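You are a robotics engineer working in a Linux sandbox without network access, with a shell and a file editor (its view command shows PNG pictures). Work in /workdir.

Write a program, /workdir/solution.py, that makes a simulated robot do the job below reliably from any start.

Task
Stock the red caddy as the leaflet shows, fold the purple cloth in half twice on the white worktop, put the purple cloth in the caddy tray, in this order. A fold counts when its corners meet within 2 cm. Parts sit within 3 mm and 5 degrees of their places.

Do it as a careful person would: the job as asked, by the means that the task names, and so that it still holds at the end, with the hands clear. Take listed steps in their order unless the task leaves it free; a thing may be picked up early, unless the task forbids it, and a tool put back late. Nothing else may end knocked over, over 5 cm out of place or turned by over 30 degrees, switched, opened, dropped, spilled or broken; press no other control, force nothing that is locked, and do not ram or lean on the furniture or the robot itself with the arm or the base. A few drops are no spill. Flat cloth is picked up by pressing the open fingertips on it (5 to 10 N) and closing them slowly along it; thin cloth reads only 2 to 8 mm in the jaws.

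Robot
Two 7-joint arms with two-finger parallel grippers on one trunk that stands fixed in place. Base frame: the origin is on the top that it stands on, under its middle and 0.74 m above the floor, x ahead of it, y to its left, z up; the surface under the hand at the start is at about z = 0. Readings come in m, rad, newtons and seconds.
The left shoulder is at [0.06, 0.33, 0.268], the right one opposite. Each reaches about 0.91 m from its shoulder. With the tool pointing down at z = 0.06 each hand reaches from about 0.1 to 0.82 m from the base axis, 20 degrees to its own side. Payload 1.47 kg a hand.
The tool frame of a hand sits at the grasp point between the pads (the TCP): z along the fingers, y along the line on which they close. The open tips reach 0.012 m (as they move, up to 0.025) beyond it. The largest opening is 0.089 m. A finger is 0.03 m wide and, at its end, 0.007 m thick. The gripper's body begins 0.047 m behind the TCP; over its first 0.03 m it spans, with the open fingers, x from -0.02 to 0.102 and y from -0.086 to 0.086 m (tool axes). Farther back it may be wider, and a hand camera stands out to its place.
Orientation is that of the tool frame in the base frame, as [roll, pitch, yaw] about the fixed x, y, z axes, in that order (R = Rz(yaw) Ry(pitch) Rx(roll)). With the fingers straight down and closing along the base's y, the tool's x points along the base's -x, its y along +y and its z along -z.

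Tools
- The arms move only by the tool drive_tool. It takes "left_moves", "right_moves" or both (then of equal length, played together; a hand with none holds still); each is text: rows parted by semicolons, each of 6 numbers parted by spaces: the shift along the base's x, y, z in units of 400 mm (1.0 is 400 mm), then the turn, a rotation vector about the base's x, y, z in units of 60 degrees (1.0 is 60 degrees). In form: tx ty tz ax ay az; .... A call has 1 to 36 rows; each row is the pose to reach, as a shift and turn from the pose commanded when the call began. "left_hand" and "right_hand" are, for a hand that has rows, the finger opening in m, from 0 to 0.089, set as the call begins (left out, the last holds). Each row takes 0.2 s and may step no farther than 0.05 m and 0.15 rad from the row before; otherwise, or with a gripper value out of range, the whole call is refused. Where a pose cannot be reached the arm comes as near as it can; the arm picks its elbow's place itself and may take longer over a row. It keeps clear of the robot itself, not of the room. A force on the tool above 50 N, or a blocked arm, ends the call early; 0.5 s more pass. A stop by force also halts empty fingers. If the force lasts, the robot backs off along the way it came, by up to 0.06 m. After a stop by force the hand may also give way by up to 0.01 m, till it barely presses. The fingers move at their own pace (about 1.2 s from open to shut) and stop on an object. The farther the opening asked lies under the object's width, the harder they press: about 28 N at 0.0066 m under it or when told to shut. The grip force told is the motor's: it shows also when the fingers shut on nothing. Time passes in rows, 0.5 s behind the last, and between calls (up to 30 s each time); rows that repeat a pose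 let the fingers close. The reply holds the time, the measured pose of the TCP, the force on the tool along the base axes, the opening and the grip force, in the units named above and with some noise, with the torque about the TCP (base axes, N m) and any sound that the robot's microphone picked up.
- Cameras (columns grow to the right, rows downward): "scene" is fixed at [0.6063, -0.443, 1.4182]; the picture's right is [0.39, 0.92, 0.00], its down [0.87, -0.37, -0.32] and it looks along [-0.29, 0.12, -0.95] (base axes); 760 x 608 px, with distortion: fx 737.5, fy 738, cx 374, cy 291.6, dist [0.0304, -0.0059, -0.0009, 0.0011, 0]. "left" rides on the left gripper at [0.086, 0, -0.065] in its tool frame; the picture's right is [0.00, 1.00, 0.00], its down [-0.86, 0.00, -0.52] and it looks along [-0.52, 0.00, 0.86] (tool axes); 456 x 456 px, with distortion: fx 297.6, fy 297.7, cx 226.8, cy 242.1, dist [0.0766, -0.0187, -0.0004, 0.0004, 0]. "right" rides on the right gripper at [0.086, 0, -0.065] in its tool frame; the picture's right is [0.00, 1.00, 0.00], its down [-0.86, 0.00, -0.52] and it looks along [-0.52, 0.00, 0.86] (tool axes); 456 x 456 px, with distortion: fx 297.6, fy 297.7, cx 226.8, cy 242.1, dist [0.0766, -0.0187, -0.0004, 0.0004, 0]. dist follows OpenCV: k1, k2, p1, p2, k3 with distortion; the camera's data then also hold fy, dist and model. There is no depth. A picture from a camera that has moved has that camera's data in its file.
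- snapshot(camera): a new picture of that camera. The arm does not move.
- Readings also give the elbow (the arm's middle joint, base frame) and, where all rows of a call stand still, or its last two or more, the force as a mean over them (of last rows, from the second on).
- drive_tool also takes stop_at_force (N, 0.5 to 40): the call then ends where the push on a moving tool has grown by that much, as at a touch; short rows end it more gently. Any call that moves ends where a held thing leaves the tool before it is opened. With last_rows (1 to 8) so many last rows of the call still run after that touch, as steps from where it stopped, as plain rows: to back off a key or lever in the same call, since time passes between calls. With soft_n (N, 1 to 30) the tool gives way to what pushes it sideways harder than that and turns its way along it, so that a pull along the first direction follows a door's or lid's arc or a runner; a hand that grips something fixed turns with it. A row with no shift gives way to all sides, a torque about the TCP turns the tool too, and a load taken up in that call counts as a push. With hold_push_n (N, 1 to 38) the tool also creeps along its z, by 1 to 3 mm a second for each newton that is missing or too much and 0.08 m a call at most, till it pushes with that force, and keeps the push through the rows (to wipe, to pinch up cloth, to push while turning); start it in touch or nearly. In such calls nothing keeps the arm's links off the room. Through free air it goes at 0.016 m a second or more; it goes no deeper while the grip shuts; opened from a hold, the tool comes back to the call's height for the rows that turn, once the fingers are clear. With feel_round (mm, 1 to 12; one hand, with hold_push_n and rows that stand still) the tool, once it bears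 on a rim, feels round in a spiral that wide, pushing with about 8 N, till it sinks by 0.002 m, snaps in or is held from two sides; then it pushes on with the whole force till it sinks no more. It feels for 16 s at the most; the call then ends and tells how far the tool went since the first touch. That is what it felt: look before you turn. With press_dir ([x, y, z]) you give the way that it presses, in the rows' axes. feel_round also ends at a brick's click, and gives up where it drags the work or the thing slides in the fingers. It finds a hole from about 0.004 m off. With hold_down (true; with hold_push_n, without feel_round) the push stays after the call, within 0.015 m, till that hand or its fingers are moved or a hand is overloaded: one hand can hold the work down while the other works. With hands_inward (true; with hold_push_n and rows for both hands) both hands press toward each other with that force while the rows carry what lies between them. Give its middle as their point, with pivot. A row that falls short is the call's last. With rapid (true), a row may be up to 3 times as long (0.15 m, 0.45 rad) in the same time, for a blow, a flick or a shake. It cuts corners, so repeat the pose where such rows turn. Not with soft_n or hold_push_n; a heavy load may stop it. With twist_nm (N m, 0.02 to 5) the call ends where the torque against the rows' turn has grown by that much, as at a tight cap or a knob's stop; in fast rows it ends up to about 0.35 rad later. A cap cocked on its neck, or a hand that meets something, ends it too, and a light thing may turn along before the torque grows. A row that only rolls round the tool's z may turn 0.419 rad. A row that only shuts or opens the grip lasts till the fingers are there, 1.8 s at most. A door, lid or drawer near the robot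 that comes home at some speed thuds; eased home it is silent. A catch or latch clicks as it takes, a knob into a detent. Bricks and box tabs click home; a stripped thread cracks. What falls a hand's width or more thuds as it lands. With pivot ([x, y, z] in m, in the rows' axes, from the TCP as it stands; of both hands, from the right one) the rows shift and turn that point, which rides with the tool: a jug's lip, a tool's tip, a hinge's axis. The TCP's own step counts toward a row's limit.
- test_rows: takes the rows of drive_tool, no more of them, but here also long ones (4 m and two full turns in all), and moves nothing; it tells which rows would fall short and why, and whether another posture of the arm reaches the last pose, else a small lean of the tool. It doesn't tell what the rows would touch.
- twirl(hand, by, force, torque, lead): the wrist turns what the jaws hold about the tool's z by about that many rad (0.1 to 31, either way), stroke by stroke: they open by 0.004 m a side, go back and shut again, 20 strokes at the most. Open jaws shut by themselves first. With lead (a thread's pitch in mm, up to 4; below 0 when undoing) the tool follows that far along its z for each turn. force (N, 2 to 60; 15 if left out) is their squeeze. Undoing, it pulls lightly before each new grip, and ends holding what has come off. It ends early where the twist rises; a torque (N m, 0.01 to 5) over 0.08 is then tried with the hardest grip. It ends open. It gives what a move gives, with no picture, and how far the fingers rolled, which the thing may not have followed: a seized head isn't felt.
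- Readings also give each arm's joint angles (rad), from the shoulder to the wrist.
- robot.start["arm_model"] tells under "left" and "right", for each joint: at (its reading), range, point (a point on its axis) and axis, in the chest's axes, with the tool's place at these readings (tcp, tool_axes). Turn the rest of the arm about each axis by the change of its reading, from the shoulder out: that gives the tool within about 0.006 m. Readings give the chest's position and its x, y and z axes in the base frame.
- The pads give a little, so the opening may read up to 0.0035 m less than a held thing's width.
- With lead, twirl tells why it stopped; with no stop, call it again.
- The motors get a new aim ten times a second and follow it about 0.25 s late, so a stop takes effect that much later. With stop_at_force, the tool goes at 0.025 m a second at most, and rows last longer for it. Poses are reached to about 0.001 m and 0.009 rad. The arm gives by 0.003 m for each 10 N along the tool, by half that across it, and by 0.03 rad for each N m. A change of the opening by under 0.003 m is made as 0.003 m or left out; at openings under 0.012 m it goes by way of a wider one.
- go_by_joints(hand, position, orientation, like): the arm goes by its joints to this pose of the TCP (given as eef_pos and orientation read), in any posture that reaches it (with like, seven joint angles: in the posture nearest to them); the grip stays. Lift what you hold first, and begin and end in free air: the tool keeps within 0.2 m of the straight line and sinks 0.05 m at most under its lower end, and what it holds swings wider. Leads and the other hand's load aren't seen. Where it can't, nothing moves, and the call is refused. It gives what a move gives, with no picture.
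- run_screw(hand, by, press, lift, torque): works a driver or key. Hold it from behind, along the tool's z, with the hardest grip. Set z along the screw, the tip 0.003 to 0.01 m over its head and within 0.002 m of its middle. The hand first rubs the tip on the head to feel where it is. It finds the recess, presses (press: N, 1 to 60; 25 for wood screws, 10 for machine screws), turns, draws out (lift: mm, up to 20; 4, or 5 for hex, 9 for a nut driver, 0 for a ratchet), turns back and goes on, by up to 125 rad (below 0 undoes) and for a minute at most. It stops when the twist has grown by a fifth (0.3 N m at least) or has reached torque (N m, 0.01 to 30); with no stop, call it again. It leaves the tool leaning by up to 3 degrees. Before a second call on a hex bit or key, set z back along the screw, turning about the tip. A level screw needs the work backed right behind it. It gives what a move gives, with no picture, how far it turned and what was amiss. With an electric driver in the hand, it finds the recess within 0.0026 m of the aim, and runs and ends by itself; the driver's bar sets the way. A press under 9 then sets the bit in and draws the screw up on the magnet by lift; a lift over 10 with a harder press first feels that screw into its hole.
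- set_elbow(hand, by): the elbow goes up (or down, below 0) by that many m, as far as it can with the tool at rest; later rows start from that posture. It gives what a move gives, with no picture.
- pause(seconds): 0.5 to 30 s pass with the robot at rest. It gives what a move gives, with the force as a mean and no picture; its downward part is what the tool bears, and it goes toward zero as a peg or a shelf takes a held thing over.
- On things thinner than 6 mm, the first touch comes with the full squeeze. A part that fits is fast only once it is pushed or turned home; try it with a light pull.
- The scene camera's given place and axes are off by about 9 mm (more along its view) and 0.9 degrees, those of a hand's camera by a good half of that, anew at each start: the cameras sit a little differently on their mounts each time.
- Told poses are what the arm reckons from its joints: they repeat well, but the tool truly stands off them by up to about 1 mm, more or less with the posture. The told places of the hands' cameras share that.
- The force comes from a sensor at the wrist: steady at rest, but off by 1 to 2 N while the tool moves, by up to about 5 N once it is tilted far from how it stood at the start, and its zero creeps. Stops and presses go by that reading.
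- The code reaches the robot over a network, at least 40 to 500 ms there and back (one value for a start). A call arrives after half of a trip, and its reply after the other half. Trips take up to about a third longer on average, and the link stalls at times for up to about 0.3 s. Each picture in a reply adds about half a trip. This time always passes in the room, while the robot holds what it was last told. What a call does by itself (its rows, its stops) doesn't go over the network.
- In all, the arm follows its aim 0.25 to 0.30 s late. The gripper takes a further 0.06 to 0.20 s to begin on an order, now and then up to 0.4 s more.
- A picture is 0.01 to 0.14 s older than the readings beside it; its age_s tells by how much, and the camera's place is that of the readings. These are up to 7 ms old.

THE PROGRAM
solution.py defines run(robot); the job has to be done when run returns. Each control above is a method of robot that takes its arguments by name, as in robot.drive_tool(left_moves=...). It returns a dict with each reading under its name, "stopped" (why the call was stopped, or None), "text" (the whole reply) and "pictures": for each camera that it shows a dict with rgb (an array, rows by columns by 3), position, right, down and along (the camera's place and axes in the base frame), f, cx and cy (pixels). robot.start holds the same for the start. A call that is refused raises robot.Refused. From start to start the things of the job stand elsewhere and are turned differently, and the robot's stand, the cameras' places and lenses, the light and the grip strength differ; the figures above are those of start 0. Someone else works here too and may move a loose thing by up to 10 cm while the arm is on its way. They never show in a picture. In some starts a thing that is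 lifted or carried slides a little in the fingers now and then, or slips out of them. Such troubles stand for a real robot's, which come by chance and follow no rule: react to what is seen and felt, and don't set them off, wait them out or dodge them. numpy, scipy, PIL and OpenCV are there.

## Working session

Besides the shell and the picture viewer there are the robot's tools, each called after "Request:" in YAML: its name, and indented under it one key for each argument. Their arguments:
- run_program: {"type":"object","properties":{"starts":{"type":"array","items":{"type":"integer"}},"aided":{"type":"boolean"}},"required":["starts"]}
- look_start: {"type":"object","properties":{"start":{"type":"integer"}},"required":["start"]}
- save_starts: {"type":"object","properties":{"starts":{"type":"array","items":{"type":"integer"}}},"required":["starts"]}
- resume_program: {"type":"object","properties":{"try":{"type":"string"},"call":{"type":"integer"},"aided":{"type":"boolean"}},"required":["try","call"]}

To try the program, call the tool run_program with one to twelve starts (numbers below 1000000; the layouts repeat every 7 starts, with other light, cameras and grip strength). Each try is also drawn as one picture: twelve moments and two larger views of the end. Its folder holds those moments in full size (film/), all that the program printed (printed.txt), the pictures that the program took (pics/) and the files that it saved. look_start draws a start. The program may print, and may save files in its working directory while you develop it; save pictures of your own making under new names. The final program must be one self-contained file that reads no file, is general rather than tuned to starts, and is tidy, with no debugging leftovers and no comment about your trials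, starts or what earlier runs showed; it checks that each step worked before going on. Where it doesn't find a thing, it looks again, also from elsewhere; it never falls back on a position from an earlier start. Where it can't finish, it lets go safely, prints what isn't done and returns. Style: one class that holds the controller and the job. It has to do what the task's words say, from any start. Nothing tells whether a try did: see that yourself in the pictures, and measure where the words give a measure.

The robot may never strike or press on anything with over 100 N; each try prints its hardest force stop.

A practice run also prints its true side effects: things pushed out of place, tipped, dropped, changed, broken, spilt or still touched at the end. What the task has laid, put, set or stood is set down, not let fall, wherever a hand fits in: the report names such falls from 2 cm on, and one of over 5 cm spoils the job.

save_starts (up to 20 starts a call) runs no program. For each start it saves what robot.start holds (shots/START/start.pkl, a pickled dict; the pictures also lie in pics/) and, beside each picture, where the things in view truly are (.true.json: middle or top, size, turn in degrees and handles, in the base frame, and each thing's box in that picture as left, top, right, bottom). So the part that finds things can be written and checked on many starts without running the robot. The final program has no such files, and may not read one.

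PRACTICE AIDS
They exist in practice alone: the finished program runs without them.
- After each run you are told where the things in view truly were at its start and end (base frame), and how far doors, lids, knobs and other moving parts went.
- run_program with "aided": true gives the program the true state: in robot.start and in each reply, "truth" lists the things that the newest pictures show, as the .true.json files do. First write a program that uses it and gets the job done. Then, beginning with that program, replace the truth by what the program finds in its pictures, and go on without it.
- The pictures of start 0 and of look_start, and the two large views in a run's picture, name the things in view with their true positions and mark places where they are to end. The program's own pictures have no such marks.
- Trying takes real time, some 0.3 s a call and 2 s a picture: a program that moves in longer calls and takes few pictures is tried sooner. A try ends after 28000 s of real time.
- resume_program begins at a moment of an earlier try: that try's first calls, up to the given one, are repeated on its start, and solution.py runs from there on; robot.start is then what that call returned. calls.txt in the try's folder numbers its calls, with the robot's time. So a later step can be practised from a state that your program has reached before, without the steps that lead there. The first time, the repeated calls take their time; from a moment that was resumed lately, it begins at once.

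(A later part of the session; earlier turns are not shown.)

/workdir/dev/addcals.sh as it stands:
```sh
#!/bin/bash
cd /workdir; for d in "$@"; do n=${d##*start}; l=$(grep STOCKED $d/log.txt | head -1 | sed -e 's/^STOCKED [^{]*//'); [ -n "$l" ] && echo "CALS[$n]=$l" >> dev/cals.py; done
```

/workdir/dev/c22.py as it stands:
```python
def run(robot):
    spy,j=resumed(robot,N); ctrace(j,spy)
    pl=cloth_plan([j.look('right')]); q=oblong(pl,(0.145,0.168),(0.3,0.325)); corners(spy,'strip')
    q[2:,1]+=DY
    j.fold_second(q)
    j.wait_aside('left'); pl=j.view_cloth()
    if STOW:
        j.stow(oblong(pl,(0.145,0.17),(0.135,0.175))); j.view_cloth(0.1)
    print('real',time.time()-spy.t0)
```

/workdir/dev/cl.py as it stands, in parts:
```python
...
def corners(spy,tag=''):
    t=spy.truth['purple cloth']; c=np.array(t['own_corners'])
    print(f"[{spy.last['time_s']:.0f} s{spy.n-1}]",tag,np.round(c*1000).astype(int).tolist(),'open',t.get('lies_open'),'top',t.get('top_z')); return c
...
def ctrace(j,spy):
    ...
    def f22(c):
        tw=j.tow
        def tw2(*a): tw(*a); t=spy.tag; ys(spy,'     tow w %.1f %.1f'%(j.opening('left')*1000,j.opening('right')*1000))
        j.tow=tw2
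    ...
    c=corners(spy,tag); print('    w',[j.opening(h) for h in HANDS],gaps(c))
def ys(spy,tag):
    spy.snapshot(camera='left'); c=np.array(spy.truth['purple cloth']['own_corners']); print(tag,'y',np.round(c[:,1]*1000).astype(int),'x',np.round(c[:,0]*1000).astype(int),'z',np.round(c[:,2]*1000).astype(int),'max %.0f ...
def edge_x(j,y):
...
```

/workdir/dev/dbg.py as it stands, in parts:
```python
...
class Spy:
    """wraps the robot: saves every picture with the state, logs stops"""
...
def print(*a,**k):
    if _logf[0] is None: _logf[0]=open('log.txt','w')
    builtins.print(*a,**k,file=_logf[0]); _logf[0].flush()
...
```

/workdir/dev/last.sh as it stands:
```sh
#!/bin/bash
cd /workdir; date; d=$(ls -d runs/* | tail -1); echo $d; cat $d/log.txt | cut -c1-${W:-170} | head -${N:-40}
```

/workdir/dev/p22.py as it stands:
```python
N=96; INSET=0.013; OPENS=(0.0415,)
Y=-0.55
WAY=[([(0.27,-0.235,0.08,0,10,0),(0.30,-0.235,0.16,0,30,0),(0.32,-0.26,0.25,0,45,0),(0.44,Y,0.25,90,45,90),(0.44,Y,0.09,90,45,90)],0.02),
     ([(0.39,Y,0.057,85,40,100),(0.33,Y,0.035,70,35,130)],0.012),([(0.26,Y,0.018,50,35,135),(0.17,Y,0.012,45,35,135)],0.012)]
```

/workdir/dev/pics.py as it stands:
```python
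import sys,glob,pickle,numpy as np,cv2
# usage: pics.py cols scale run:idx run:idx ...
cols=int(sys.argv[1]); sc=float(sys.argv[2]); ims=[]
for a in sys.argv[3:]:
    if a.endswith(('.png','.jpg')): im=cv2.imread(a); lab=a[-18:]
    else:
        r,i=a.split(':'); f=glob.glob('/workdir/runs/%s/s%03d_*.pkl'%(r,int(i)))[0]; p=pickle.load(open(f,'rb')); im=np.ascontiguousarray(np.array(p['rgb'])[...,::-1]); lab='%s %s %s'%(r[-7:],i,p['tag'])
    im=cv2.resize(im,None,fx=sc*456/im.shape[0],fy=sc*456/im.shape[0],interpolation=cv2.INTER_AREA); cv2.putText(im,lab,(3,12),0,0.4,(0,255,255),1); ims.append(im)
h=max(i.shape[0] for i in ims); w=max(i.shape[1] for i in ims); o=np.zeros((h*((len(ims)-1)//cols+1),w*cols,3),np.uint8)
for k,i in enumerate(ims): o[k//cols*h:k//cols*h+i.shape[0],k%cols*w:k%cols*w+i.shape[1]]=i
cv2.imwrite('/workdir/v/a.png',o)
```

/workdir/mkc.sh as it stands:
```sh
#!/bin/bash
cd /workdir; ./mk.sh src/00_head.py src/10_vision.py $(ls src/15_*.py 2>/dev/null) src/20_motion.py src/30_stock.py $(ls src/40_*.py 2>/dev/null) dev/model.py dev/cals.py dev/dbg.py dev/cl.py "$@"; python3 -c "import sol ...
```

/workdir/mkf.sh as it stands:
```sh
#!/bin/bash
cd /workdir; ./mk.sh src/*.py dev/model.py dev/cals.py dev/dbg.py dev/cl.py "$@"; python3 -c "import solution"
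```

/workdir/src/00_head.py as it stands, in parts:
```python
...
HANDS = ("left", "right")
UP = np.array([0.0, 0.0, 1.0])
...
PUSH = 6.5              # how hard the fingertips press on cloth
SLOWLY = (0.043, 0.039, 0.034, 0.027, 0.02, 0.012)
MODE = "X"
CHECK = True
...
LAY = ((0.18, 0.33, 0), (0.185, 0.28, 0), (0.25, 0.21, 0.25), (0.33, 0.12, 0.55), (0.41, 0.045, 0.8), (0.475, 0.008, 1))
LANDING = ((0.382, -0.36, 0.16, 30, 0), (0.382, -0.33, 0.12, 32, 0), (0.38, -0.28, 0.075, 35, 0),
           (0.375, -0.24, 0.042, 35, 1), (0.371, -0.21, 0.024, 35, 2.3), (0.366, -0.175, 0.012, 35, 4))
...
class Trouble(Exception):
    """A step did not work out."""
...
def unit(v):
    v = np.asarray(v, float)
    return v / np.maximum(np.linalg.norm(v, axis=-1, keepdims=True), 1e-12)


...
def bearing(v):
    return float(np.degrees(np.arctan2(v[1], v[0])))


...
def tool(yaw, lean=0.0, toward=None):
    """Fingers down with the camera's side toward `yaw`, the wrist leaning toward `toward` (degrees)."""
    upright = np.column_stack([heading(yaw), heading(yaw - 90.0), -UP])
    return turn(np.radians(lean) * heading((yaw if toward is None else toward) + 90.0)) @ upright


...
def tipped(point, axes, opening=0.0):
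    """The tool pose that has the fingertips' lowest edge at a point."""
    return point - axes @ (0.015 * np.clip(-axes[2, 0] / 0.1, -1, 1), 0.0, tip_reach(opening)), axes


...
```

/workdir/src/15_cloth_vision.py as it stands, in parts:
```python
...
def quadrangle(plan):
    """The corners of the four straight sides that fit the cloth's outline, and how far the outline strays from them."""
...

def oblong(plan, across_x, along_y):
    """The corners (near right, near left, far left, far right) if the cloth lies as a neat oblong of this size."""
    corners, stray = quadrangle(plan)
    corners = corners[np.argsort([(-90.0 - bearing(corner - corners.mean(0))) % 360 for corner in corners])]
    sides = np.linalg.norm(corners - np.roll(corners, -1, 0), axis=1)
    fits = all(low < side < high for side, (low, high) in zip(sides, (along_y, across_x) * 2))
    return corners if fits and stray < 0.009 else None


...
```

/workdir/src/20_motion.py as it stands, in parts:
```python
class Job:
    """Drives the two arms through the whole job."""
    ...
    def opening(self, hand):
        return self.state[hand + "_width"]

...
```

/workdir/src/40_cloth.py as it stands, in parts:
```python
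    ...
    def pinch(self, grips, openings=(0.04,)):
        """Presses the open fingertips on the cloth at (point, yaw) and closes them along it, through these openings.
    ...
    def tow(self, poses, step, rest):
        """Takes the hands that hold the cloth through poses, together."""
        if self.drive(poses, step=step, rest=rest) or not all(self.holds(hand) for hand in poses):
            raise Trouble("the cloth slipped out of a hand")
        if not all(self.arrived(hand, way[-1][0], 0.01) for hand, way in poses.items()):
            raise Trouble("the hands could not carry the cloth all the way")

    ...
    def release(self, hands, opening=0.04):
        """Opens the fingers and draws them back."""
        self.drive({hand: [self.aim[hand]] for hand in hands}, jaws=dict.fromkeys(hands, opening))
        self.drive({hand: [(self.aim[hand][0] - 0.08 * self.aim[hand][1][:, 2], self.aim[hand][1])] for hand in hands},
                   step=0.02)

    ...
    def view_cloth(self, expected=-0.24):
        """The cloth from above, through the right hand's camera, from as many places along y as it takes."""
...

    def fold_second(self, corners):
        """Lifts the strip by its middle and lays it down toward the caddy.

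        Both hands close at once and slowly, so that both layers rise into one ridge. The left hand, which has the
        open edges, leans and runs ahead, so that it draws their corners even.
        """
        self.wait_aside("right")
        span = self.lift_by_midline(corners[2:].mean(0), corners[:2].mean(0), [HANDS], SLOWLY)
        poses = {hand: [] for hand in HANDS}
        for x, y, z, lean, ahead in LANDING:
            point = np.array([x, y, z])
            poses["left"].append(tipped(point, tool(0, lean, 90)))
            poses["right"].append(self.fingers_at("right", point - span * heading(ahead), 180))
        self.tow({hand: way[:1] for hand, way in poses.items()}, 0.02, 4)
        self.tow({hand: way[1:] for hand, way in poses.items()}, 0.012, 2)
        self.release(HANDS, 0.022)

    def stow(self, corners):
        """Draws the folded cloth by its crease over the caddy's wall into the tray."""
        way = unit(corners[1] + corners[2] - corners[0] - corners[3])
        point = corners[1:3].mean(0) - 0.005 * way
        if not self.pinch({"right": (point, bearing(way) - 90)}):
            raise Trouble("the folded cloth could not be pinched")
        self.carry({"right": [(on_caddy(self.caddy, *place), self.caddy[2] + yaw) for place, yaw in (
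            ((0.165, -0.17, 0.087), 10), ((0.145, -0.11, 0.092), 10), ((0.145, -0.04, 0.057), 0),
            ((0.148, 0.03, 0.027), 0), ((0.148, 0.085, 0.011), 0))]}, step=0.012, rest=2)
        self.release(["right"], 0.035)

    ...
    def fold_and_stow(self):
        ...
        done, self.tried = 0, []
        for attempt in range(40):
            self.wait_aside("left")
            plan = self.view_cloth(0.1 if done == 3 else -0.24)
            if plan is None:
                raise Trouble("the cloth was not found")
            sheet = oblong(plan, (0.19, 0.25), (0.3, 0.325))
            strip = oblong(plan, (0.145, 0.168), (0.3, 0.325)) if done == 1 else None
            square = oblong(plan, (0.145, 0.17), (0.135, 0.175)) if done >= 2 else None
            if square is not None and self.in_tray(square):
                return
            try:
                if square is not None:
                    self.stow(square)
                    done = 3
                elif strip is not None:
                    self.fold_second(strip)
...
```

View /workdir/v/a.png

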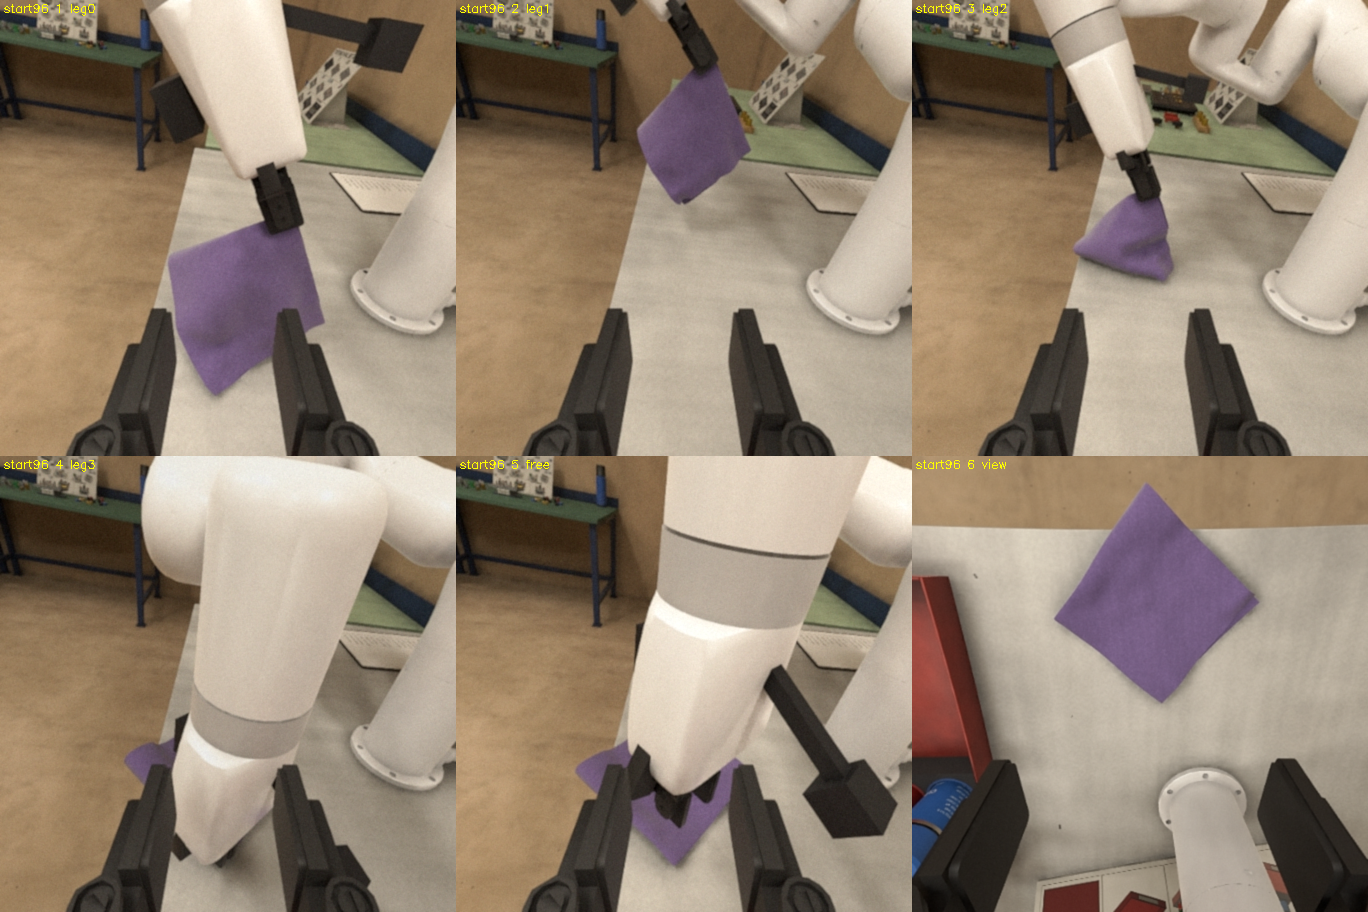

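```bash
cd /workdir; python3 - <<'E'
s=open('src/15_cloth_vision.py').read()
s=s.replace('''def oblong(plan, across_x, along_y):
    """The corners (near right, near left, far left, far right) if the cloth lies as a neat oblong of this size."""''','''def oblong(plan, across_x, along_y, turned=0.0):
    """The corners (near right, near left, far left, far right) if the cloth lies as a neat oblong of this size."""''')
s=s.replace("(-90.0 - bearing(corner - corners.mean(0)))","(turned - 90.0 - bearing(corner - corners.mean(0)))")
open('src/15_cloth_vision.py','w').write(s)
s=open('src/40_cloth.py').read()
a=s.index("    def fold_second("); b=s.index("    def stow(")
s=s[:a]+'''    def fold_second(self, corners):
        """Lifts the strip by the middle of its crease, so that it hangs in four, and draws it back over the edge."""
        crease, way = corners[:2].mean(0), unit(corners[2] + corners[3] - corners[0] - corners[1])
        if not self.pinch({"right": (crease + INSET * way + OFFSET * np.cross(UP, way), bearing(way) + TWIST)}, OPENS):
            raise Trouble("the strip could not be pinched")
        lift = [tipped(crease + out * way + UP * z, tool(bearing(way), lean))
                for out, z, lean in ((0.03, 0.08, 10), (0.06, 0.16, 30), (0.08, 0.25, 45))]
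        self.tow({"right": lift + [tipped(np.array([0.44, -0.21, z]), tool(90, 45)) for z in (0.25, 0.09)]}, 0.02, 2)
        self.tow({"right": [tipped(np.array([x, -0.21, z]), tool(*turns)) for x, z, *turns in LANDING]}, 0.012, 2)
        self.release(["right"], 0.025)

'''+s[b:]
s=s.replace("oblong(plan, (0.145, 0.17), (0.135, 0.175)) if","oblong(plan, (0.145, 0.17), (0.135, 0.175), 22) if")
open('src/40_cloth.py','w').write(s)
s=open('src/00_head.py').read()
a=s.index("LANDING = "); b=s.index("GIVE = ")
s=s[:a]+'''LANDING = ((0.39, 0.057, 85, 40, 100), (0.33, 0.035, 70, 35, 130), (0.26, 0.018, 50, 35, 135), (0.18, 0.012, 45, 35, 135))
INSET, OFFSET, TWIST, OPENS = 0.013, 0.0, 0.0, (0.0415,)
'''+s[b:]
s=s.replace("SLOWLY = (0.043, 0.039, 0.034, 0.027, 0.02, 0.012)\n","")
open('src/00_head.py','w').write(s)
s=open('dev/c22.py').read().replace("    q[2:,1]+=DY\n","").replace("(0.135,0.175))","(0.135,0.175),22)")
open('dev/c22.py','w').write(s)
s=open('dev/cl.py').read()
s=s.replace("""        def tw2(*a): tw(*a); t=spy.tag; ys(spy,'     tow w %.1f %.1f'%(j.opening('left')*1000,j.opening('right')*1000))""","""        def tw2(*a): tw(*a); t=spy.tag; ys(spy,'     tow w %.1f'%(j.opening('right')*1000),'right')""")
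s=s.replace("""def ys(spy,tag):
    spy.snapshot(camera='left')""","""def ys(spy,tag,cam='left'):
    spy.snapshot(camera=cam)""")
open('dev/cl.py','w').write(s)
E
echo "N=96; STOW=1; OFFSET=-0.005; OPENS=(0.052,)" > dev/p22.py; ./mkc.sh dev/p22.py dev/c22.py
```

```text
(no output)
```

Request:
resume_program:
  try: "074_start96"
  call: 210
  aided: true

```text
start 96: the program crashed; ended at 474 s after 17 calls; force stops 0; side effects: none; picture: runs/081_start96/film.png
truly, at the start (base frame, m): cleaner can middle [0.207, -0.451, 0.067], turned 92.0 degrees; dye can middle [0.094, -0.624, 0.067], turned 150.0 degrees; developer can middle [0.216, -0.559, 0.067], turned 142.0 degrees; pocket lamp middle [0.242, -0.643, 0.052], turned 64.0 degrees; marking crayon middle [0.339, -0.518, 0.043], turned 58.0 degrees; purple cloth middle [0.227, -0.266, 0.019], its own corners [[0.198, -0.319, 0.001], [0.143, -0.22, 0.001], [0.334, -0.243, 0.001], [0.223, -0.389, 0.002]], 28% lying open; white worktop top [0.044, -0.24, 0.0], turned 90.0 degrees; caddy tray top [0.255, 0.095, 0.004], turned 90.0 degrees; red caddy middle [0.217, 0.095, 0.021], turned 90.0 degrees; clipboard middle [-0.148, -0.73, 0.009], turned 94.0 degrees
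truly, at the end (base frame, m): cleaner can middle [0.108, -0.003, 0.071], turned 143.0 degrees; dye can middle [0.108, 0.058, 0.071], turned -48.0 degrees; developer can middle [0.107, 0.157, 0.071], turned -76.0 degrees; pocket lamp middle [0.107, 0.107, 0.056], turned -152.0 degrees; marking crayon middle [0.108, 0.204, 0.047], turned 24.0 degrees; purple cloth middle [0.277, -0.207, 0.006], its own corners [[0.378, -0.234, 0.007], [0.384, -0.206, 0.004], [0.386, -0.199, 0.001], [0.374, -0.19, 0.007]], 28% lying open; white worktop top [0.044, -0.24, 0.0], turned 90.0 degrees; caddy tray top [0.255, 0.095, 0.004], turned 90.0 degrees; red caddy middle [0.217, 0.095, 0.021], turned 90.0 degrees
Traceback (most recent call last):
  File "solution.py", line 1906, in run
    j.stow(oblong(pl,(0.145,0.17),(0.135,0.175),22)); j.view_cloth(0.1)
    ~~~~~~^^^^^^^^^^^^^^^^^^^^^^^^^^^^^^^^^^^^^^^^^^
  File "solution.py", line 1774, in g
    try: r=f(*a,**k)
           ~^^^^^^^^
  File "solution.py", line 1613, in stow
    way = unit(corners[1] + corners[2] - corners[0] - corners[3])
               ~~~~~~~^^^
TypeError: 'NoneType' object is not subscriptable
```

```bash
cd /workdir; dev/last.sh; python3 dev/pics.py 4 0.8 081_start96:{1,2,3,4}
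```

```text
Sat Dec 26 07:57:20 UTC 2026
runs/081_start96
[437 s0] strip [[392, -396, 1], [393, -82, 6], [392, -76, 11], [396, -389, 2]] open 0.5 top 0.011
     pinch right [ 253 -236    2] yaw -1 w 3.4
     tow w 3.0 y [-236 -206 -203 -200] x [443 424 420 461] z [-101 -105 -105  -92] max 43
     tow w 3.0 y [-234 -206 -199 -190] x [377 384 386 373] z [7 4 1 7] max 44
[470 s2] fold_second  -> None
[473 s3] view [[378,-234,7],[384,-206,4],[386,-199,1],[374,-190,7]] sides [159 156 182 173] stray 14 gaps [ 8 16 44]Traceback (most recent call last):
  File "/workdir/dev/pics.py", line 7, in <module>
    r,i=a.split(':'); f=glob.glob('/workdir/runs/%s/s%03d_*.pkl'%(r,int(i)))[0]; p=pickle.load(open(f,'rb')); im=np.ascontiguousarray(np.array(p['rgb'])[...,::-1]); lab='%s %s %s'%(r[-7:],i,p['tag'])
                        ~~~~~~~~~~~~~~~~~~~~~~~~~~~~~~~~~~~~~~~~~~~~~~~~~~~~^^^
IndexError: list index out of range
```

```bash
cd /workdir; python3 dev/pics.py 3 1.0 081_start96:{1,2,3} 080_start96:{1,2} runs/080_start96/film/$(ls runs/080_start96/film | tail -1)
```

```text
(no output)
```

View /workdir/v/a.png

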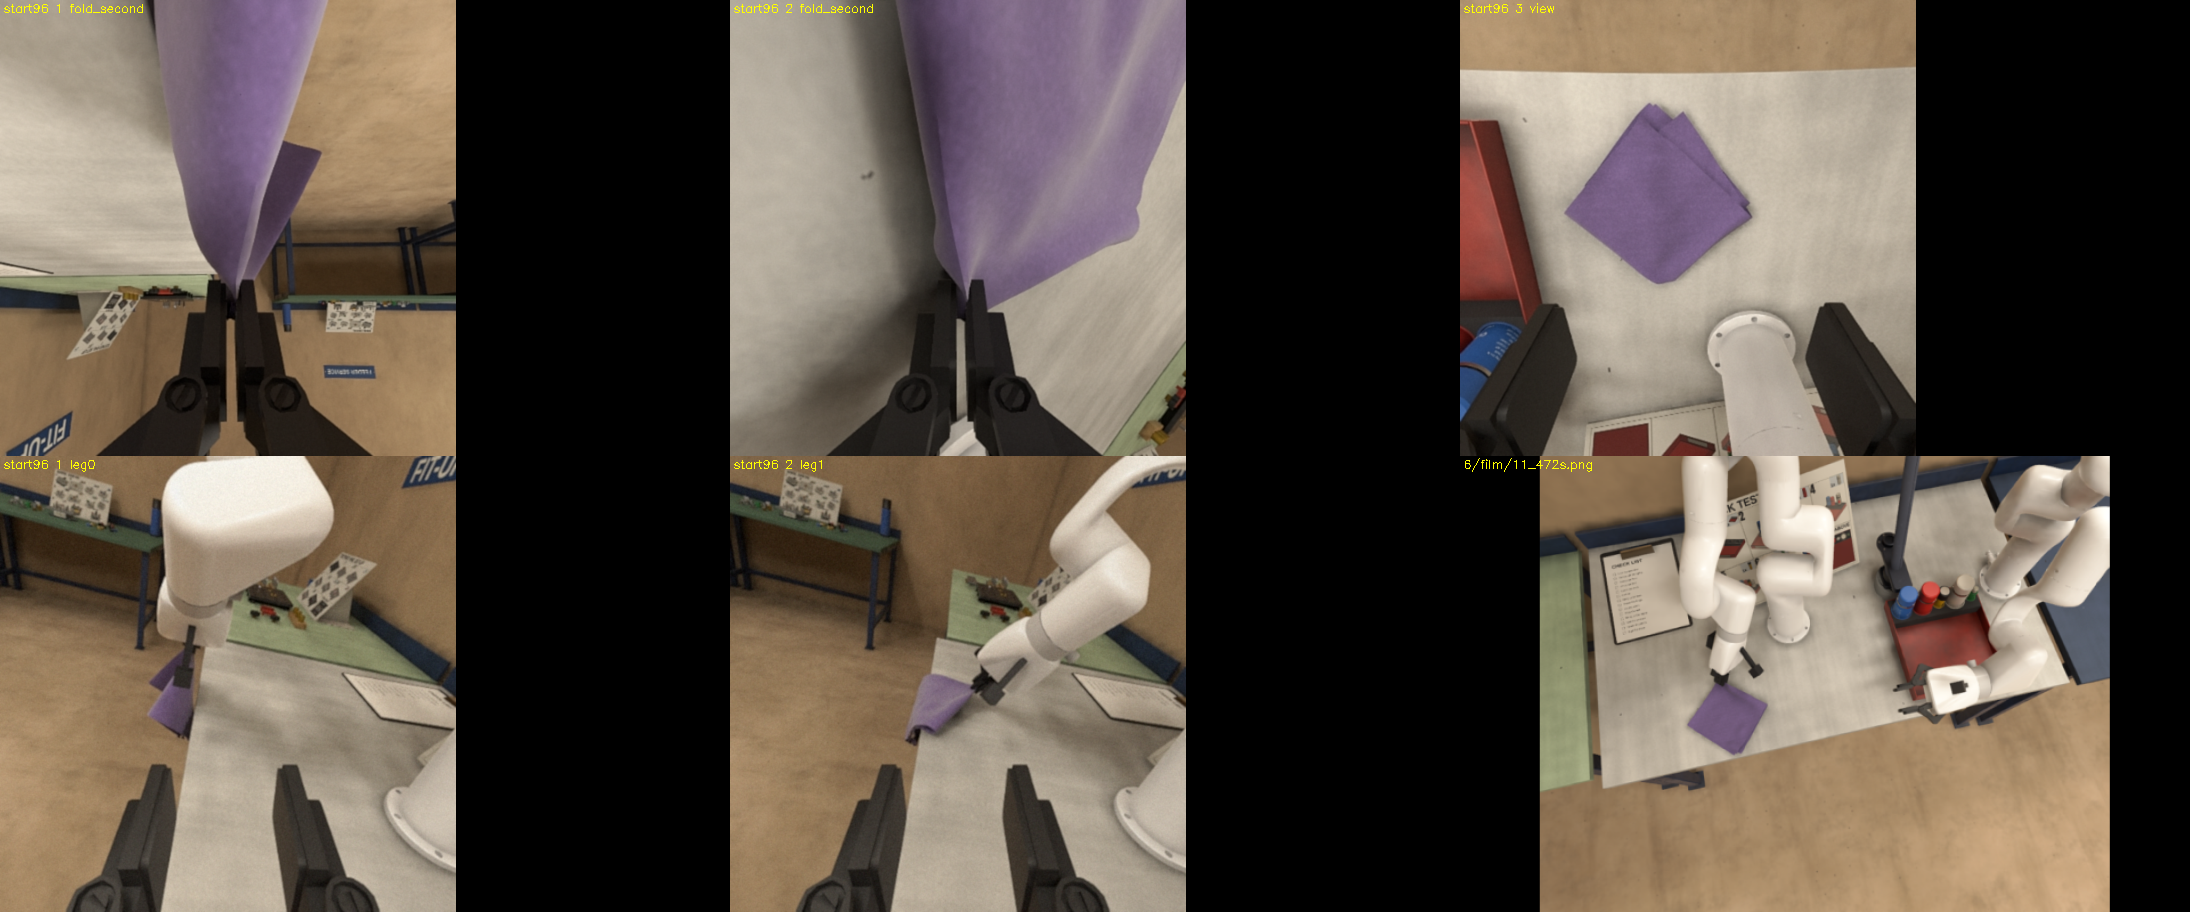

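```bash
cd /workdir; dev/addcals.sh runs/074_* >/dev/null 2>&1; cat > dev/f5.py <<'E'
import os,re
NUM=int(re.search(r'start(\d+)',os.getcwd()).group(1)) if re.search(r'start(\d+)',os.getcwd()) else 0
INSET,OFFSET,OPENS=VARIANTS[NUM%len(VARIANTS)]
def run(robot):
    spy=Spy(robot); j=Job(spy); spy.limit=1500; print('KIND',INSET,OFFSET,OPENS[0],len(OPENS))
    ctrace(j,spy)
    st=j.stock
    def st2(): st(); print('STOCKED',spy.last['time_s'],'real %.0f'%(time.time()-spy.t0),{h:[np.round(j.white[h],1).tolist(),np.round(j.mount[h],5).tolist(),np.round(j.caddy,5).tolist()] for h in HANDS})
    j.stock=st2
    f2=j.fold_second
    def f22(c):
        f2(c); pl=j.view_cloth(); q,_=quadrangle(pl); q=q[np.argsort([(22-90.0 - bearing(c - q.mean(0))) % 360 for c in q])]
        j.stow(q); j.view_cloth(0.1); raise TimeoutError('end')
    j.fold_second=f22
    try: j.run()
    except TimeoutError as e: print('GAVE UP',e)
    print('real %.0f'%(time.time()-spy.t0))
E
cat > dev/p5.py <<'E'
VARIANTS=[(0.013,0.0,(0.0415,)),(0.002,0.0,(0.0415,)),(0.002,-0.005,(0.031,)),(0.008,0.0,(0.0415,0.038,0.033,0.027,0.02,0.012))]
E
cat > dev/f2s.sh <<'E'
#!/bin/bash
for d in "$@"; do echo "== $(basename $d) $(grep KIND $d/log.txt) $(grep -c 'Trying again' $d/log.txt) retries $(grep -o 'STOCKED [0-9]*' $d/log.txt) $(tail -2 $d/log.txt | tr '\n' ' ' | cut -c1-60)"; sed -n '/fold_first  *->/,$p' $d/log.txt | grep -e " view " -e "pinch " -e "tow w" -e TROUBLE -e SHORT -e REFUSED | head -${N:-8} | grep -v "${X:-zzz}" | cut -c1-150; done
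E
chmod +x dev/f2s.sh; ./mkf.sh dev/p5.py dev/f5.py
```

```text
(no output)
```

Request:
run_program:
  starts: [98,99,100,101,102,103,104,105,106,107,108,109]
  aided: true

```text
start 98: the program ran to its end; ended at 499 s after 238 calls; force stops 0; side effects: none; picture: runs/082_start98/film.png
truly, at the start (base frame, m): cleaner can middle [0.195, -0.527, 0.067], turned 83.0 degrees; dye can middle [0.066, -0.681, 0.067], turned 103.0 degrees; developer can middle [0.158, -0.412, 0.067], turned 142.0 degrees; pocket lamp middle [0.324, -0.622, 0.052], turned 75.0 degrees; marking crayon middle [0.267, -0.491, 0.043], turned 96.0 degrees; purple cloth middle [0.227, -0.266, 0.019], its own corners [[0.198, -0.319, 0.001], [0.143, -0.22, 0.001], [0.334, -0.243, 0.001], [0.223, -0.389, 0.002]], 28% lying open; caddy tray top [0.255, 0.095, 0.004], turned 90.0 degrees; clipboard middle [-0.148, -0.73, 0.009], turned 94.0 degrees; red caddy middle [0.217, 0.095, 0.021], turned 90.0 degrees
truly, at the end (base frame, m): cleaner can middle [0.109, -0.002, 0.071], turned 156.0 degrees; dye can middle [0.108, 0.058, 0.071], turned -84.0 degrees; developer can middle [0.108, 0.156, 0.071], turned -120.0 degrees; pocket lamp middle [0.109, 0.108, 0.056], turned -154.0 degrees; marking crayon middle [0.107, 0.205, 0.047], turned 54.0 degrees; purple cloth middle [0.236, 0.106, 0.014], its own corners [[0.293, 0.028, 0.021], [0.291, 0.014, 0.009], [0.287, 0.016, 0.009], [0.282, 0.054, 0.017]], 23% lying open; white worktop top [0.044, -0.24, 0.0], turned 90.0 degrees; caddy tray top [0.255, 0.095, 0.004], turned 90.0 degrees; red caddy middle [0.217, 0.095, 0.021], turned 90.0 degrees

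start 99: the program ran to its end; ended at 881 s after 419 calls; force stops 0; side effects: wiping cloth is still touched; picture: runs/082_start99/film.png
truly, at the start (base frame, m): cleaner can middle [0.162, -0.429, 0.067], turned 122.0 degrees; dye can middle [0.072, -0.643, 0.067], turned 143.0 degrees; developer can middle [-0.009, -0.491, 0.067], turned 146.0 degrees; pocket lamp middle [0.207, -0.605, 0.052], turned 119.0 degrees; marking crayon middle [0.259, -0.405, 0.043], turned 79.0 degrees; purple cloth middle [0.227, -0.266, 0.019], its own corners [[0.198, -0.319, 0.001], [0.143, -0.22, 0.001], [0.334, -0.242, 0.001], [0.223, -0.389, 0.002]], 28% lying open; white worktop top [0.044, -0.24, 0.0], turned 90.0 degrees; caddy tray top [0.254, 0.095, 0.004], turned 90.0 degrees; clipboard middle [-0.148, -0.73, 0.009], turned 94.0 degrees; red caddy middle [0.217, 0.095, 0.021], turned 90.0 degrees
truly, at the end (base frame, m): cleaner can middle [0.108, -0.003, 0.071], turned 177.0 degrees; dye can middle [0.107, 0.058, 0.071], turned -45.0 degrees; developer can middle [0.109, 0.157, 0.071], turned -35.0 degrees; pocket lamp middle [0.107, 0.108, 0.056], turned -95.0 degrees; marking crayon middle [0.108, 0.204, 0.047], turned 107.0 degrees; purple cloth middle [0.23, -0.288, 0.007], its own corners [[0.222, -0.438, 0.019], [0.371, -0.289, 0.013], [0.17, -0.116, 0.005], [0.36, -0.294, 0.005]], 40% lying open; caddy tray top [0.254, 0.095, 0.004], turned 90.0 degrees; red caddy middle [0.217, 0.095, 0.021], turned 90.0 degrees; leaflet middle [-0.177, -0.116, 0.133], turned 93.0 degrees

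start 100: the program ran to its end; ended at 835 s after 421 calls; force stops 0; side effects: wiping cloth is still touched; picture: runs/082_start100/film.png
truly, at the start (base frame, m): cleaner can middle [0.177, -0.435, 0.067], turned 121.0 degrees; dye can middle [0.081, -0.662, 0.067], turned 121.0 degrees; developer can middle [0.086, -0.477, 0.067], turned 155.0 degrees; pocket lamp middle [0.163, -0.543, 0.052], turned 89.0 degrees; marking crayon middle [0.228, -0.609, 0.043], turned 125.0 degrees; purple cloth middle [0.227, -0.266, 0.019], its own corners [[0.198, -0.319, 0.001], [0.143, -0.22, 0.001], [0.334, -0.243, 0.001], [0.223, -0.389, 0.002]], 28% lying open; white worktop top [0.044, -0.24, 0.0], turned 90.0 degrees; caddy tray top [0.255, 0.095, 0.004], turned 90.0 degrees; clipboard middle [-0.148, -0.73, 0.009], turned 94.0 degrees
truly, at the end (base frame, m): cleaner can middle [0.107, -0.003, 0.071], turned 160.0 degrees; dye can middle [0.109, 0.058, 0.071], turned -69.0 degrees; developer can middle [0.108, 0.158, 0.071], turned -58.0 degrees; pocket lamp middle [0.107, 0.107, 0.056], turned -123.0 degrees; marking crayon middle [0.108, 0.205, 0.047], turned 108.0 degrees; purple cloth middle [0.3, -0.289, 0.014], its own corners [[0.37, -0.114, 0.062], [0.29, -0.248, 0.016], [0.321, -0.505, 0.001], [0.341, -0.231, 0.01]], 34% lying open; white worktop top [0.044, -0.24, 0.0], turned 90.0 degrees; caddy tray top [0.255, 0.095, 0.004], turned 90.0 degrees; red caddy middle [0.217, 0.095, 0.021], turned 90.0 degrees

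start 101: the program ran to its end; ended at 453 s after 236 calls; force stops 0; side effects: none; picture: runs/082_start101/film.png
truly, at the start (base frame, m): cleaner can middle [0.204, -0.557, 0.067], turned 148.0 degrees; dye can middle [0.107, -0.674, 0.067], turned 88.0 degrees; developer can middle [0.173, -0.39, 0.067], turned 120.0 degrees; pocket lamp middle [0.205, -0.682, 0.052], turned 96.0 degrees; marking crayon middle [0.367, -0.449, 0.043], turned 64.0 degrees; purple cloth middle [0.227, -0.266, 0.019], its own corners [[0.198, -0.319, 0.001], [0.143, -0.22, 0.001], [0.334, -0.243, 0.001], [0.223, -0.389, 0.002]], 28% lying open; white worktop top [0.044, -0.24, 0.0], turned 90.0 degrees; caddy tray top [0.255, 0.095, 0.004], turned 90.0 degrees; clipboard middle [-0.148, -0.73, 0.009], turned 94.0 degrees; red caddy middle [0.217, 0.095, 0.021], turned 90.0 degrees
truly, at the end (base frame, m): cleaner can middle [0.108, -0.004, 0.071], turned -136.0 degrees; dye can middle [0.107, 0.059, 0.071], turned -106.0 degrees; developer can middle [0.108, 0.157, 0.071], turned -143.0 degrees; pocket lamp middle [0.108, 0.108, 0.056], turned -113.0 degrees; marking crayon middle [0.107, 0.204, 0.047], turned 1.0 degrees; purple cloth middle [0.246, 0.111, 0.008], its own corners [[0.314, 0.023, 0.013], [0.306, 0.025, 0.006], [0.312, 0.026, 0.005], [0.32, 0.04, 0.012]], 26% lying open; white worktop top [0.044, -0.24, 0.0], turned 90.0 degrees; caddy tray top [0.255, 0.095, 0.004], turned 90.0 degrees; red caddy middle [0.217, 0.095, 0.021], turned 90.0 degrees

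start 102: the program ran to its end; ended at 444 s after 237 calls; force stops 0; side effects: none; picture: runs/082_start102/film.png
truly, at the start (base frame, m): cleaner can middle [0.342, -0.459, 0.067], turned 99.0 degrees; dye can middle [0.081, -0.7, 0.067], turned 114.0 degrees; developer can middle [0.011, -0.541, 0.067], turned 148.0 degrees; pocket lamp middle [0.145, -0.571, 0.052], turned 84.0 degrees; marking crayon middle [0.195, -0.607, 0.043], turned 69.0 degrees; purple cloth middle [0.227, -0.266, 0.019], its own corners [[0.198, -0.319, 0.001], [0.143, -0.22, 0.001], [0.334, -0.242, 0.001], [0.223, -0.389, 0.002]], 28% lying open; white worktop top [0.044, -0.24, 0.0], turned 90.0 degrees; caddy tray top [0.254, 0.095, 0.004], turned 90.0 degrees; clipboard middle [-0.148, -0.73, 0.009], turned 94.0 degrees; red caddy middle [0.217, 0.095, 0.021], turned 90.0 degrees
truly, at the end (base frame, m): cleaner can middle [0.107, -0.003, 0.071], turned 142.0 degrees; dye can middle [0.107, 0.058, 0.071], turned -76.0 degrees; developer can middle [0.107, 0.156, 0.071], turned -24.0 degrees; pocket lamp middle [0.108, 0.107, 0.056], turned -122.0 degrees; marking crayon middle [0.108, 0.205, 0.047], turned 53.0 degrees; purple cloth middle [0.256, 0.097, 0.011], its own corners [[0.327, 0.002, 0.01], [0.332, 0.006, 0.005], [0.322, 0.028, 0.005], [0.328, 0.058, 0.011]], 28% lying open; white worktop top [0.044, -0.24, 0.0], turned 90.0 degrees; caddy tray top [0.255, 0.095, 0.004], turned 90.0 degrees; red caddy middle [0.217, 0.095, 0.021], turned 90.0 degrees

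start 103: the program ran to its end; ended at 469 s after 242 calls; force stops 0; side effects: none; picture: runs/082_start103/film.png
truly, at the start (base frame, m): cleaner can middle [0.207, -0.451, 0.067], turned 92.0 degrees; dye can middle [0.094, -0.624, 0.067], turned 150.0 degrees; developer can middle [0.216, -0.559, 0.067], turned 142.0 degrees; pocket lamp middle [0.242, -0.643, 0.052], turned 64.0 degrees; marking crayon middle [0.339, -0.518, 0.043], turned 58.0 degrees; purple cloth middle [0.227, -0.266, 0.019], its own corners [[0.198, -0.319, 0.001], [0.143, -0.22, 0.001], [0.334, -0.243, 0.001], [0.223, -0.389, 0.002]], 28% lying open; caddy tray top [0.255, 0.095, 0.004], turned 90.0 degrees; clipboard middle [-0.148, -0.73, 0.009], turned 94.0 degrees; red caddy middle [0.217, 0.095, 0.021], turned 90.0 degrees
truly, at the end (base frame, m): cleaner can middle [0.107, -0.003, 0.071], turned 143.0 degrees; dye can middle [0.108, 0.057, 0.071], turned -47.0 degrees; developer can middle [0.108, 0.156, 0.071], turned -76.0 degrees; pocket lamp middle [0.107, 0.108, 0.056], turned -152.0 degrees; marking crayon middle [0.107, 0.204, 0.047], turned 14.0 degrees; purple cloth middle [0.253, 0.095, 0.009], its own corners [[0.312, -0.003, 0.01], [0.312, 0.0, 0.005], [0.311, 0.023, 0.005], [0.323, 0.026, 0.014]], 27% lying open; white worktop top [0.044, -0.24, 0.0], turned 90.0 degrees; caddy tray top [0.255, 0.095, 0.004], turned 90.0 degrees; red caddy middle [0.217, 0.095, 0.021], turned 90.0 degrees

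start 104: the program ran to its end; ended at 481 s after 248 calls; force stops 0; side effects: none; picture: runs/082_start104/film.png
truly, at the start (base frame, m): cleaner can middle [0.228, -0.463, 0.067], turned 131.0 degrees; dye can middle [0.075, -0.676, 0.067], turned 136.0 degrees; developer can middle [0.033, -0.518, 0.067], turned 167.0 degrees; pocket lamp middle [0.115, -0.518, 0.052], turned 96.0 degrees; marking crayon middle [0.355, -0.521, 0.043], turned 116.0 degrees; purple cloth middle [0.227, -0.266, 0.019], its own corners [[0.198, -0.319, 0.001], [0.143, -0.22, 0.001], [0.334, -0.242, 0.001], [0.223, -0.389, 0.002]], 28% lying open; caddy tray top [0.254, 0.095, 0.004], turned 90.0 degrees; clipboard middle [-0.148, -0.73, 0.009], turned 94.0 degrees; red caddy middle [0.217, 0.095, 0.021], turned 90.0 degrees
truly, at the end (base frame, m): cleaner can middle [0.107, -0.003, 0.071], turned -174.0 degrees; dye can middle [0.108, 0.057, 0.071], turned -52.0 degrees; developer can middle [0.107, 0.156, 0.071], turned -35.0 degrees; pocket lamp middle [0.108, 0.108, 0.056], turned -107.0 degrees; marking crayon middle [0.108, 0.205, 0.047], turned 68.0 degrees; purple cloth middle [0.247, 0.093, 0.013], its own corners [[0.314, 0.0, 0.005], [0.283, 0.009, 0.006], [0.256, 0.014, 0.005], [0.334, 0.048, 0.005]], 26% lying open; white worktop top [0.044, -0.24, 0.0], turned 90.0 degrees; caddy tray top [0.255, 0.095, 0.004], turned 90.0 degrees; red caddy middle [0.217, 0.095, 0.021], turned 90.0 degrees

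start 105: the program ran to its end; ended at 498 s after 239 calls; force stops 0; side effects: none; picture: runs/082_start105/film.png
truly, at the start (base frame, m): cleaner can middle [0.195, -0.527, 0.067], turned 83.0 degrees; dye can middle [0.066, -0.681, 0.067], turned 103.0 degrees; developer can middle [0.158, -0.412, 0.067], turned 142.0 degrees; pocket lamp middle [0.324, -0.622, 0.052], turned 75.0 degrees; marking crayon middle [0.267, -0.491, 0.043], turned 96.0 degrees; purple cloth middle [0.227, -0.266, 0.019], its own corners [[0.198, -0.319, 0.001], [0.143, -0.22, 0.001], [0.334, -0.243, 0.001], [0.223, -0.389, 0.002]], 28% lying open; white worktop top [0.044, -0.24, 0.0], turned 90.0 degrees; caddy tray top [0.255, 0.095, 0.004], turned 90.0 degrees; clipboard middle [-0.148, -0.73, 0.009], turned 94.0 degrees; red caddy middle [0.217, 0.095, 0.021], turned 90.0 degrees
truly, at the end (base frame, m): cleaner can middle [0.108, -0.003, 0.071], turned 156.0 degrees; dye can middle [0.108, 0.057, 0.071], turned -84.0 degrees; developer can middle [0.107, 0.158, 0.071], turned -112.0 degrees; pocket lamp middle [0.108, 0.108, 0.056], turned -153.0 degrees; marking crayon middle [0.107, 0.204, 0.047], turned 55.0 degrees; purple cloth middle [0.252, 0.106, 0.011], its own corners [[0.313, 0.018, 0.016], [0.295, 0.039, 0.006], [0.298, 0.03, 0.005], [0.321, 0.035, 0.012]], 26% lying open; white worktop top [0.044, -0.24, 0.0], turned 90.0 degrees; caddy tray top [0.255, 0.095, 0.004], turned 90.0 degrees; red caddy middle [0.217, 0.095, 0.021], turned 90.0 degrees

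start 106: the program ran to its end; ended at 700 s after 313 calls; force stops 0; side effects: none; picture: runs/082_start106/film.png
truly, at the start (base frame, m): cleaner can middle [0.162, -0.429, 0.067], turned 122.0 degrees; dye can middle [0.072, -0.643, 0.067], turned 143.0 degrees; developer can middle [-0.009, -0.491, 0.067], turned 146.0 degrees; pocket lamp middle [0.207, -0.605, 0.052], turned 119.0 degrees; marking crayon middle [0.259, -0.405, 0.043], turned 79.0 degrees; purple cloth middle [0.227, -0.266, 0.019], its own corners [[0.198, -0.319, 0.001], [0.143, -0.22, 0.001], [0.334, -0.242, 0.001], [0.223, -0.389, 0.002]], 28% lying open; white worktop top [0.044, -0.24, 0.0], turned 90.0 degrees; caddy tray top [0.254, 0.095, 0.004], turned 90.0 degrees; clipboard middle [-0.148, -0.73, 0.009], turned 94.0 degrees; red caddy middle [0.217, 0.095, 0.021], turned 90.0 degrees
truly, at the end (base frame, m): cleaner can middle [0.108, -0.003, 0.071], turned 178.0 degrees; dye can middle [0.108, 0.058, 0.071], turned -51.0 degrees; developer can middle [0.108, 0.156, 0.071], turned 17.0 degrees; pocket lamp middle [0.107, 0.108, 0.056], turned -95.0 degrees; marking crayon middle [0.108, 0.204, 0.047], turned 24.0 degrees; purple cloth middle [0.24, 0.114, 0.012], its own corners [[0.296, 0.02, 0.006], [0.265, 0.035, 0.005], [0.227, 0.042, 0.005], [0.308, 0.038, 0.007]], 24% lying open; white worktop top [0.044, -0.24, 0.0], turned 90.0 degrees; caddy tray top [0.255, 0.095, 0.004], turned 90.0 degrees; red caddy middle [0.217, 0.095, 0.021], turned 90.0 degrees

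start 107: the program ran to its end; ended at 511 s after 244 calls; force stops 0; side effects: none; picture: runs/082_start107/film.png
truly, at the start (base frame, m): cleaner can middle [0.177, -0.435, 0.067], turned 121.0 degrees; dye can middle [0.081, -0.662, 0.067], turned 121.0 degrees; developer can middle [0.086, -0.477, 0.067], turned 155.0 degrees; pocket lamp middle [0.163, -0.543, 0.052], turned 89.0 degrees; marking crayon middle [0.228, -0.609, 0.043], turned 125.0 degrees; purple cloth middle [0.227, -0.266, 0.019], its own corners [[0.198, -0.319, 0.001], [0.143, -0.22, 0.001], [0.334, -0.243, 0.001], [0.223, -0.389, 0.002]], 28% lying open; white worktop top [0.044, -0.24, 0.0], turned 90.0 degrees; caddy tray top [0.255, 0.095, 0.004], turned 90.0 degrees; clipboard middle [-0.148, -0.73, 0.009], turned 94.0 degrees; red caddy middle [0.217, 0.095, 0.021], turned 90.0 degrees
truly, at the end (base frame, m): cleaner can middle [0.109, -0.003, 0.071], turned 159.0 degrees; dye can middle [0.109, 0.058, 0.071], turned -69.0 degrees; developer can middle [0.109, 0.157, 0.071], turned -52.0 degrees; pocket lamp middle [0.109, 0.108, 0.056], turned -123.0 degrees; marking crayon middle [0.108, 0.206, 0.047], turned 104.0 degrees; purple cloth middle [0.231, 0.109, 0.013], its own corners [[0.321, 0.038, 0.006], [0.224, -0.004, 0.005], [0.252, 0.015, 0.016], [0.323, 0.058, 0.007]], 28% lying open; white worktop top [0.044, -0.24, 0.0], turned 90.0 degrees; caddy tray top [0.255, 0.095, 0.004], turned 90.0 degrees; red caddy middle [0.217, 0.095, 0.021], turned 90.0 degrees

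start 108: the program ran to its end; ended at 808 s after 407 calls; force stops 0; side effects: wiping cloth is still touched; picture: runs/082_start108/film.png
truly, at the start (base frame, m): cleaner can middle [0.204, -0.557, 0.067], turned 148.0 degrees; dye can middle [0.107, -0.674, 0.067], turned 88.0 degrees; developer can middle [0.173, -0.39, 0.067], turned 120.0 degrees; pocket lamp middle [0.205, -0.682, 0.052], turned 96.0 degrees; marking crayon middle [0.367, -0.449, 0.043], turned 64.0 degrees; purple cloth middle [0.227, -0.266, 0.019], its own corners [[0.198, -0.319, 0.001], [0.143, -0.22, 0.001], [0.334, -0.243, 0.001], [0.223, -0.389, 0.002]], 28% lying open; white worktop top [0.044, -0.24, 0.0], turned 90.0 degrees; caddy tray top [0.255, 0.095, 0.004], turned 90.0 degrees; clipboard middle [-0.148, -0.73, 0.009], turned 94.0 degrees; red caddy middle [0.217, 0.095, 0.021], turned 90.0 degrees
truly, at the end (base frame, m): cleaner can middle [0.107, -0.003, 0.071], turned -137.0 degrees; dye can middle [0.107, 0.058, 0.071], turned -109.0 degrees; developer can middle [0.108, 0.156, 0.071], turned -99.0 degrees; pocket lamp middle [0.107, 0.108, 0.056], turned -108.0 degrees; marking crayon middle [0.108, 0.205, 0.047], turned 7.0 degrees; purple cloth middle [0.306, -0.105, 0.276], its own corners [[0.3, -0.084, 0.229], [0.308, -0.08, 0.432], [0.317, -0.04, 0.163], [0.328, -0.159, 0.087]], 14% lying open; white worktop top [0.044, -0.24, 0.0], turned 90.0 degrees; caddy tray top [0.255, 0.095, 0.004], turned 90.0 degrees

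start 109: the program ran to its end; ended at 466 s after 237 calls; force stops 0; side effects: none; picture: runs/082_start109/film.png
truly, at the start (base frame, m): cleaner can middle [0.342, -0.459, 0.067], turned 99.0 degrees; dye can middle [0.081, -0.7, 0.067], turned 114.0 degrees; developer can middle [0.011, -0.541, 0.067], turned 148.0 degrees; pocket lamp middle [0.145, -0.571, 0.052], turned 84.0 degrees; marking crayon middle [0.195, -0.607, 0.043], turned 69.0 degrees; purple cloth middle [0.227, -0.266, 0.019], its own corners [[0.198, -0.319, 0.001], [0.143, -0.22, 0.001], [0.334, -0.242, 0.001], [0.223, -0.389, 0.002]], 28% lying open; white worktop top [0.044, -0.24, 0.0], turned 90.0 degrees; caddy tray top [0.254, 0.095, 0.004], turned 90.0 degrees; clipboard middle [-0.148, -0.73, 0.009], turned 94.0 degrees; red caddy middle [0.217, 0.095, 0.021], turned 90.0 degrees
truly, at the end (base frame, m): cleaner can middle [0.107, -0.003, 0.071], turned 138.0 degrees; dye can middle [0.108, 0.058, 0.071], turned -78.0 degrees; developer can middle [0.107, 0.157, 0.071], turned -26.0 degrees; pocket lamp middle [0.107, 0.107, 0.056], turned -122.0 degrees; marking crayon middle [0.107, 0.205, 0.047], turned 54.0 degrees; purple cloth middle [0.269, 0.091, 0.015], its own corners [[0.35, 0.015, 0.006], [0.308, 0.016, 0.005], [0.226, 0.056, 0.007], [0.357, 0.057, 0.006]], 24% lying open; white worktop top [0.044, -0.24, 0.0], turned 90.0 degrees; caddy tray top [0.255, 0.095, 0.004], turned 90.0 degrees; red caddy middle [0.217, 0.095, 0.021], turned 90.0 degrees
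```

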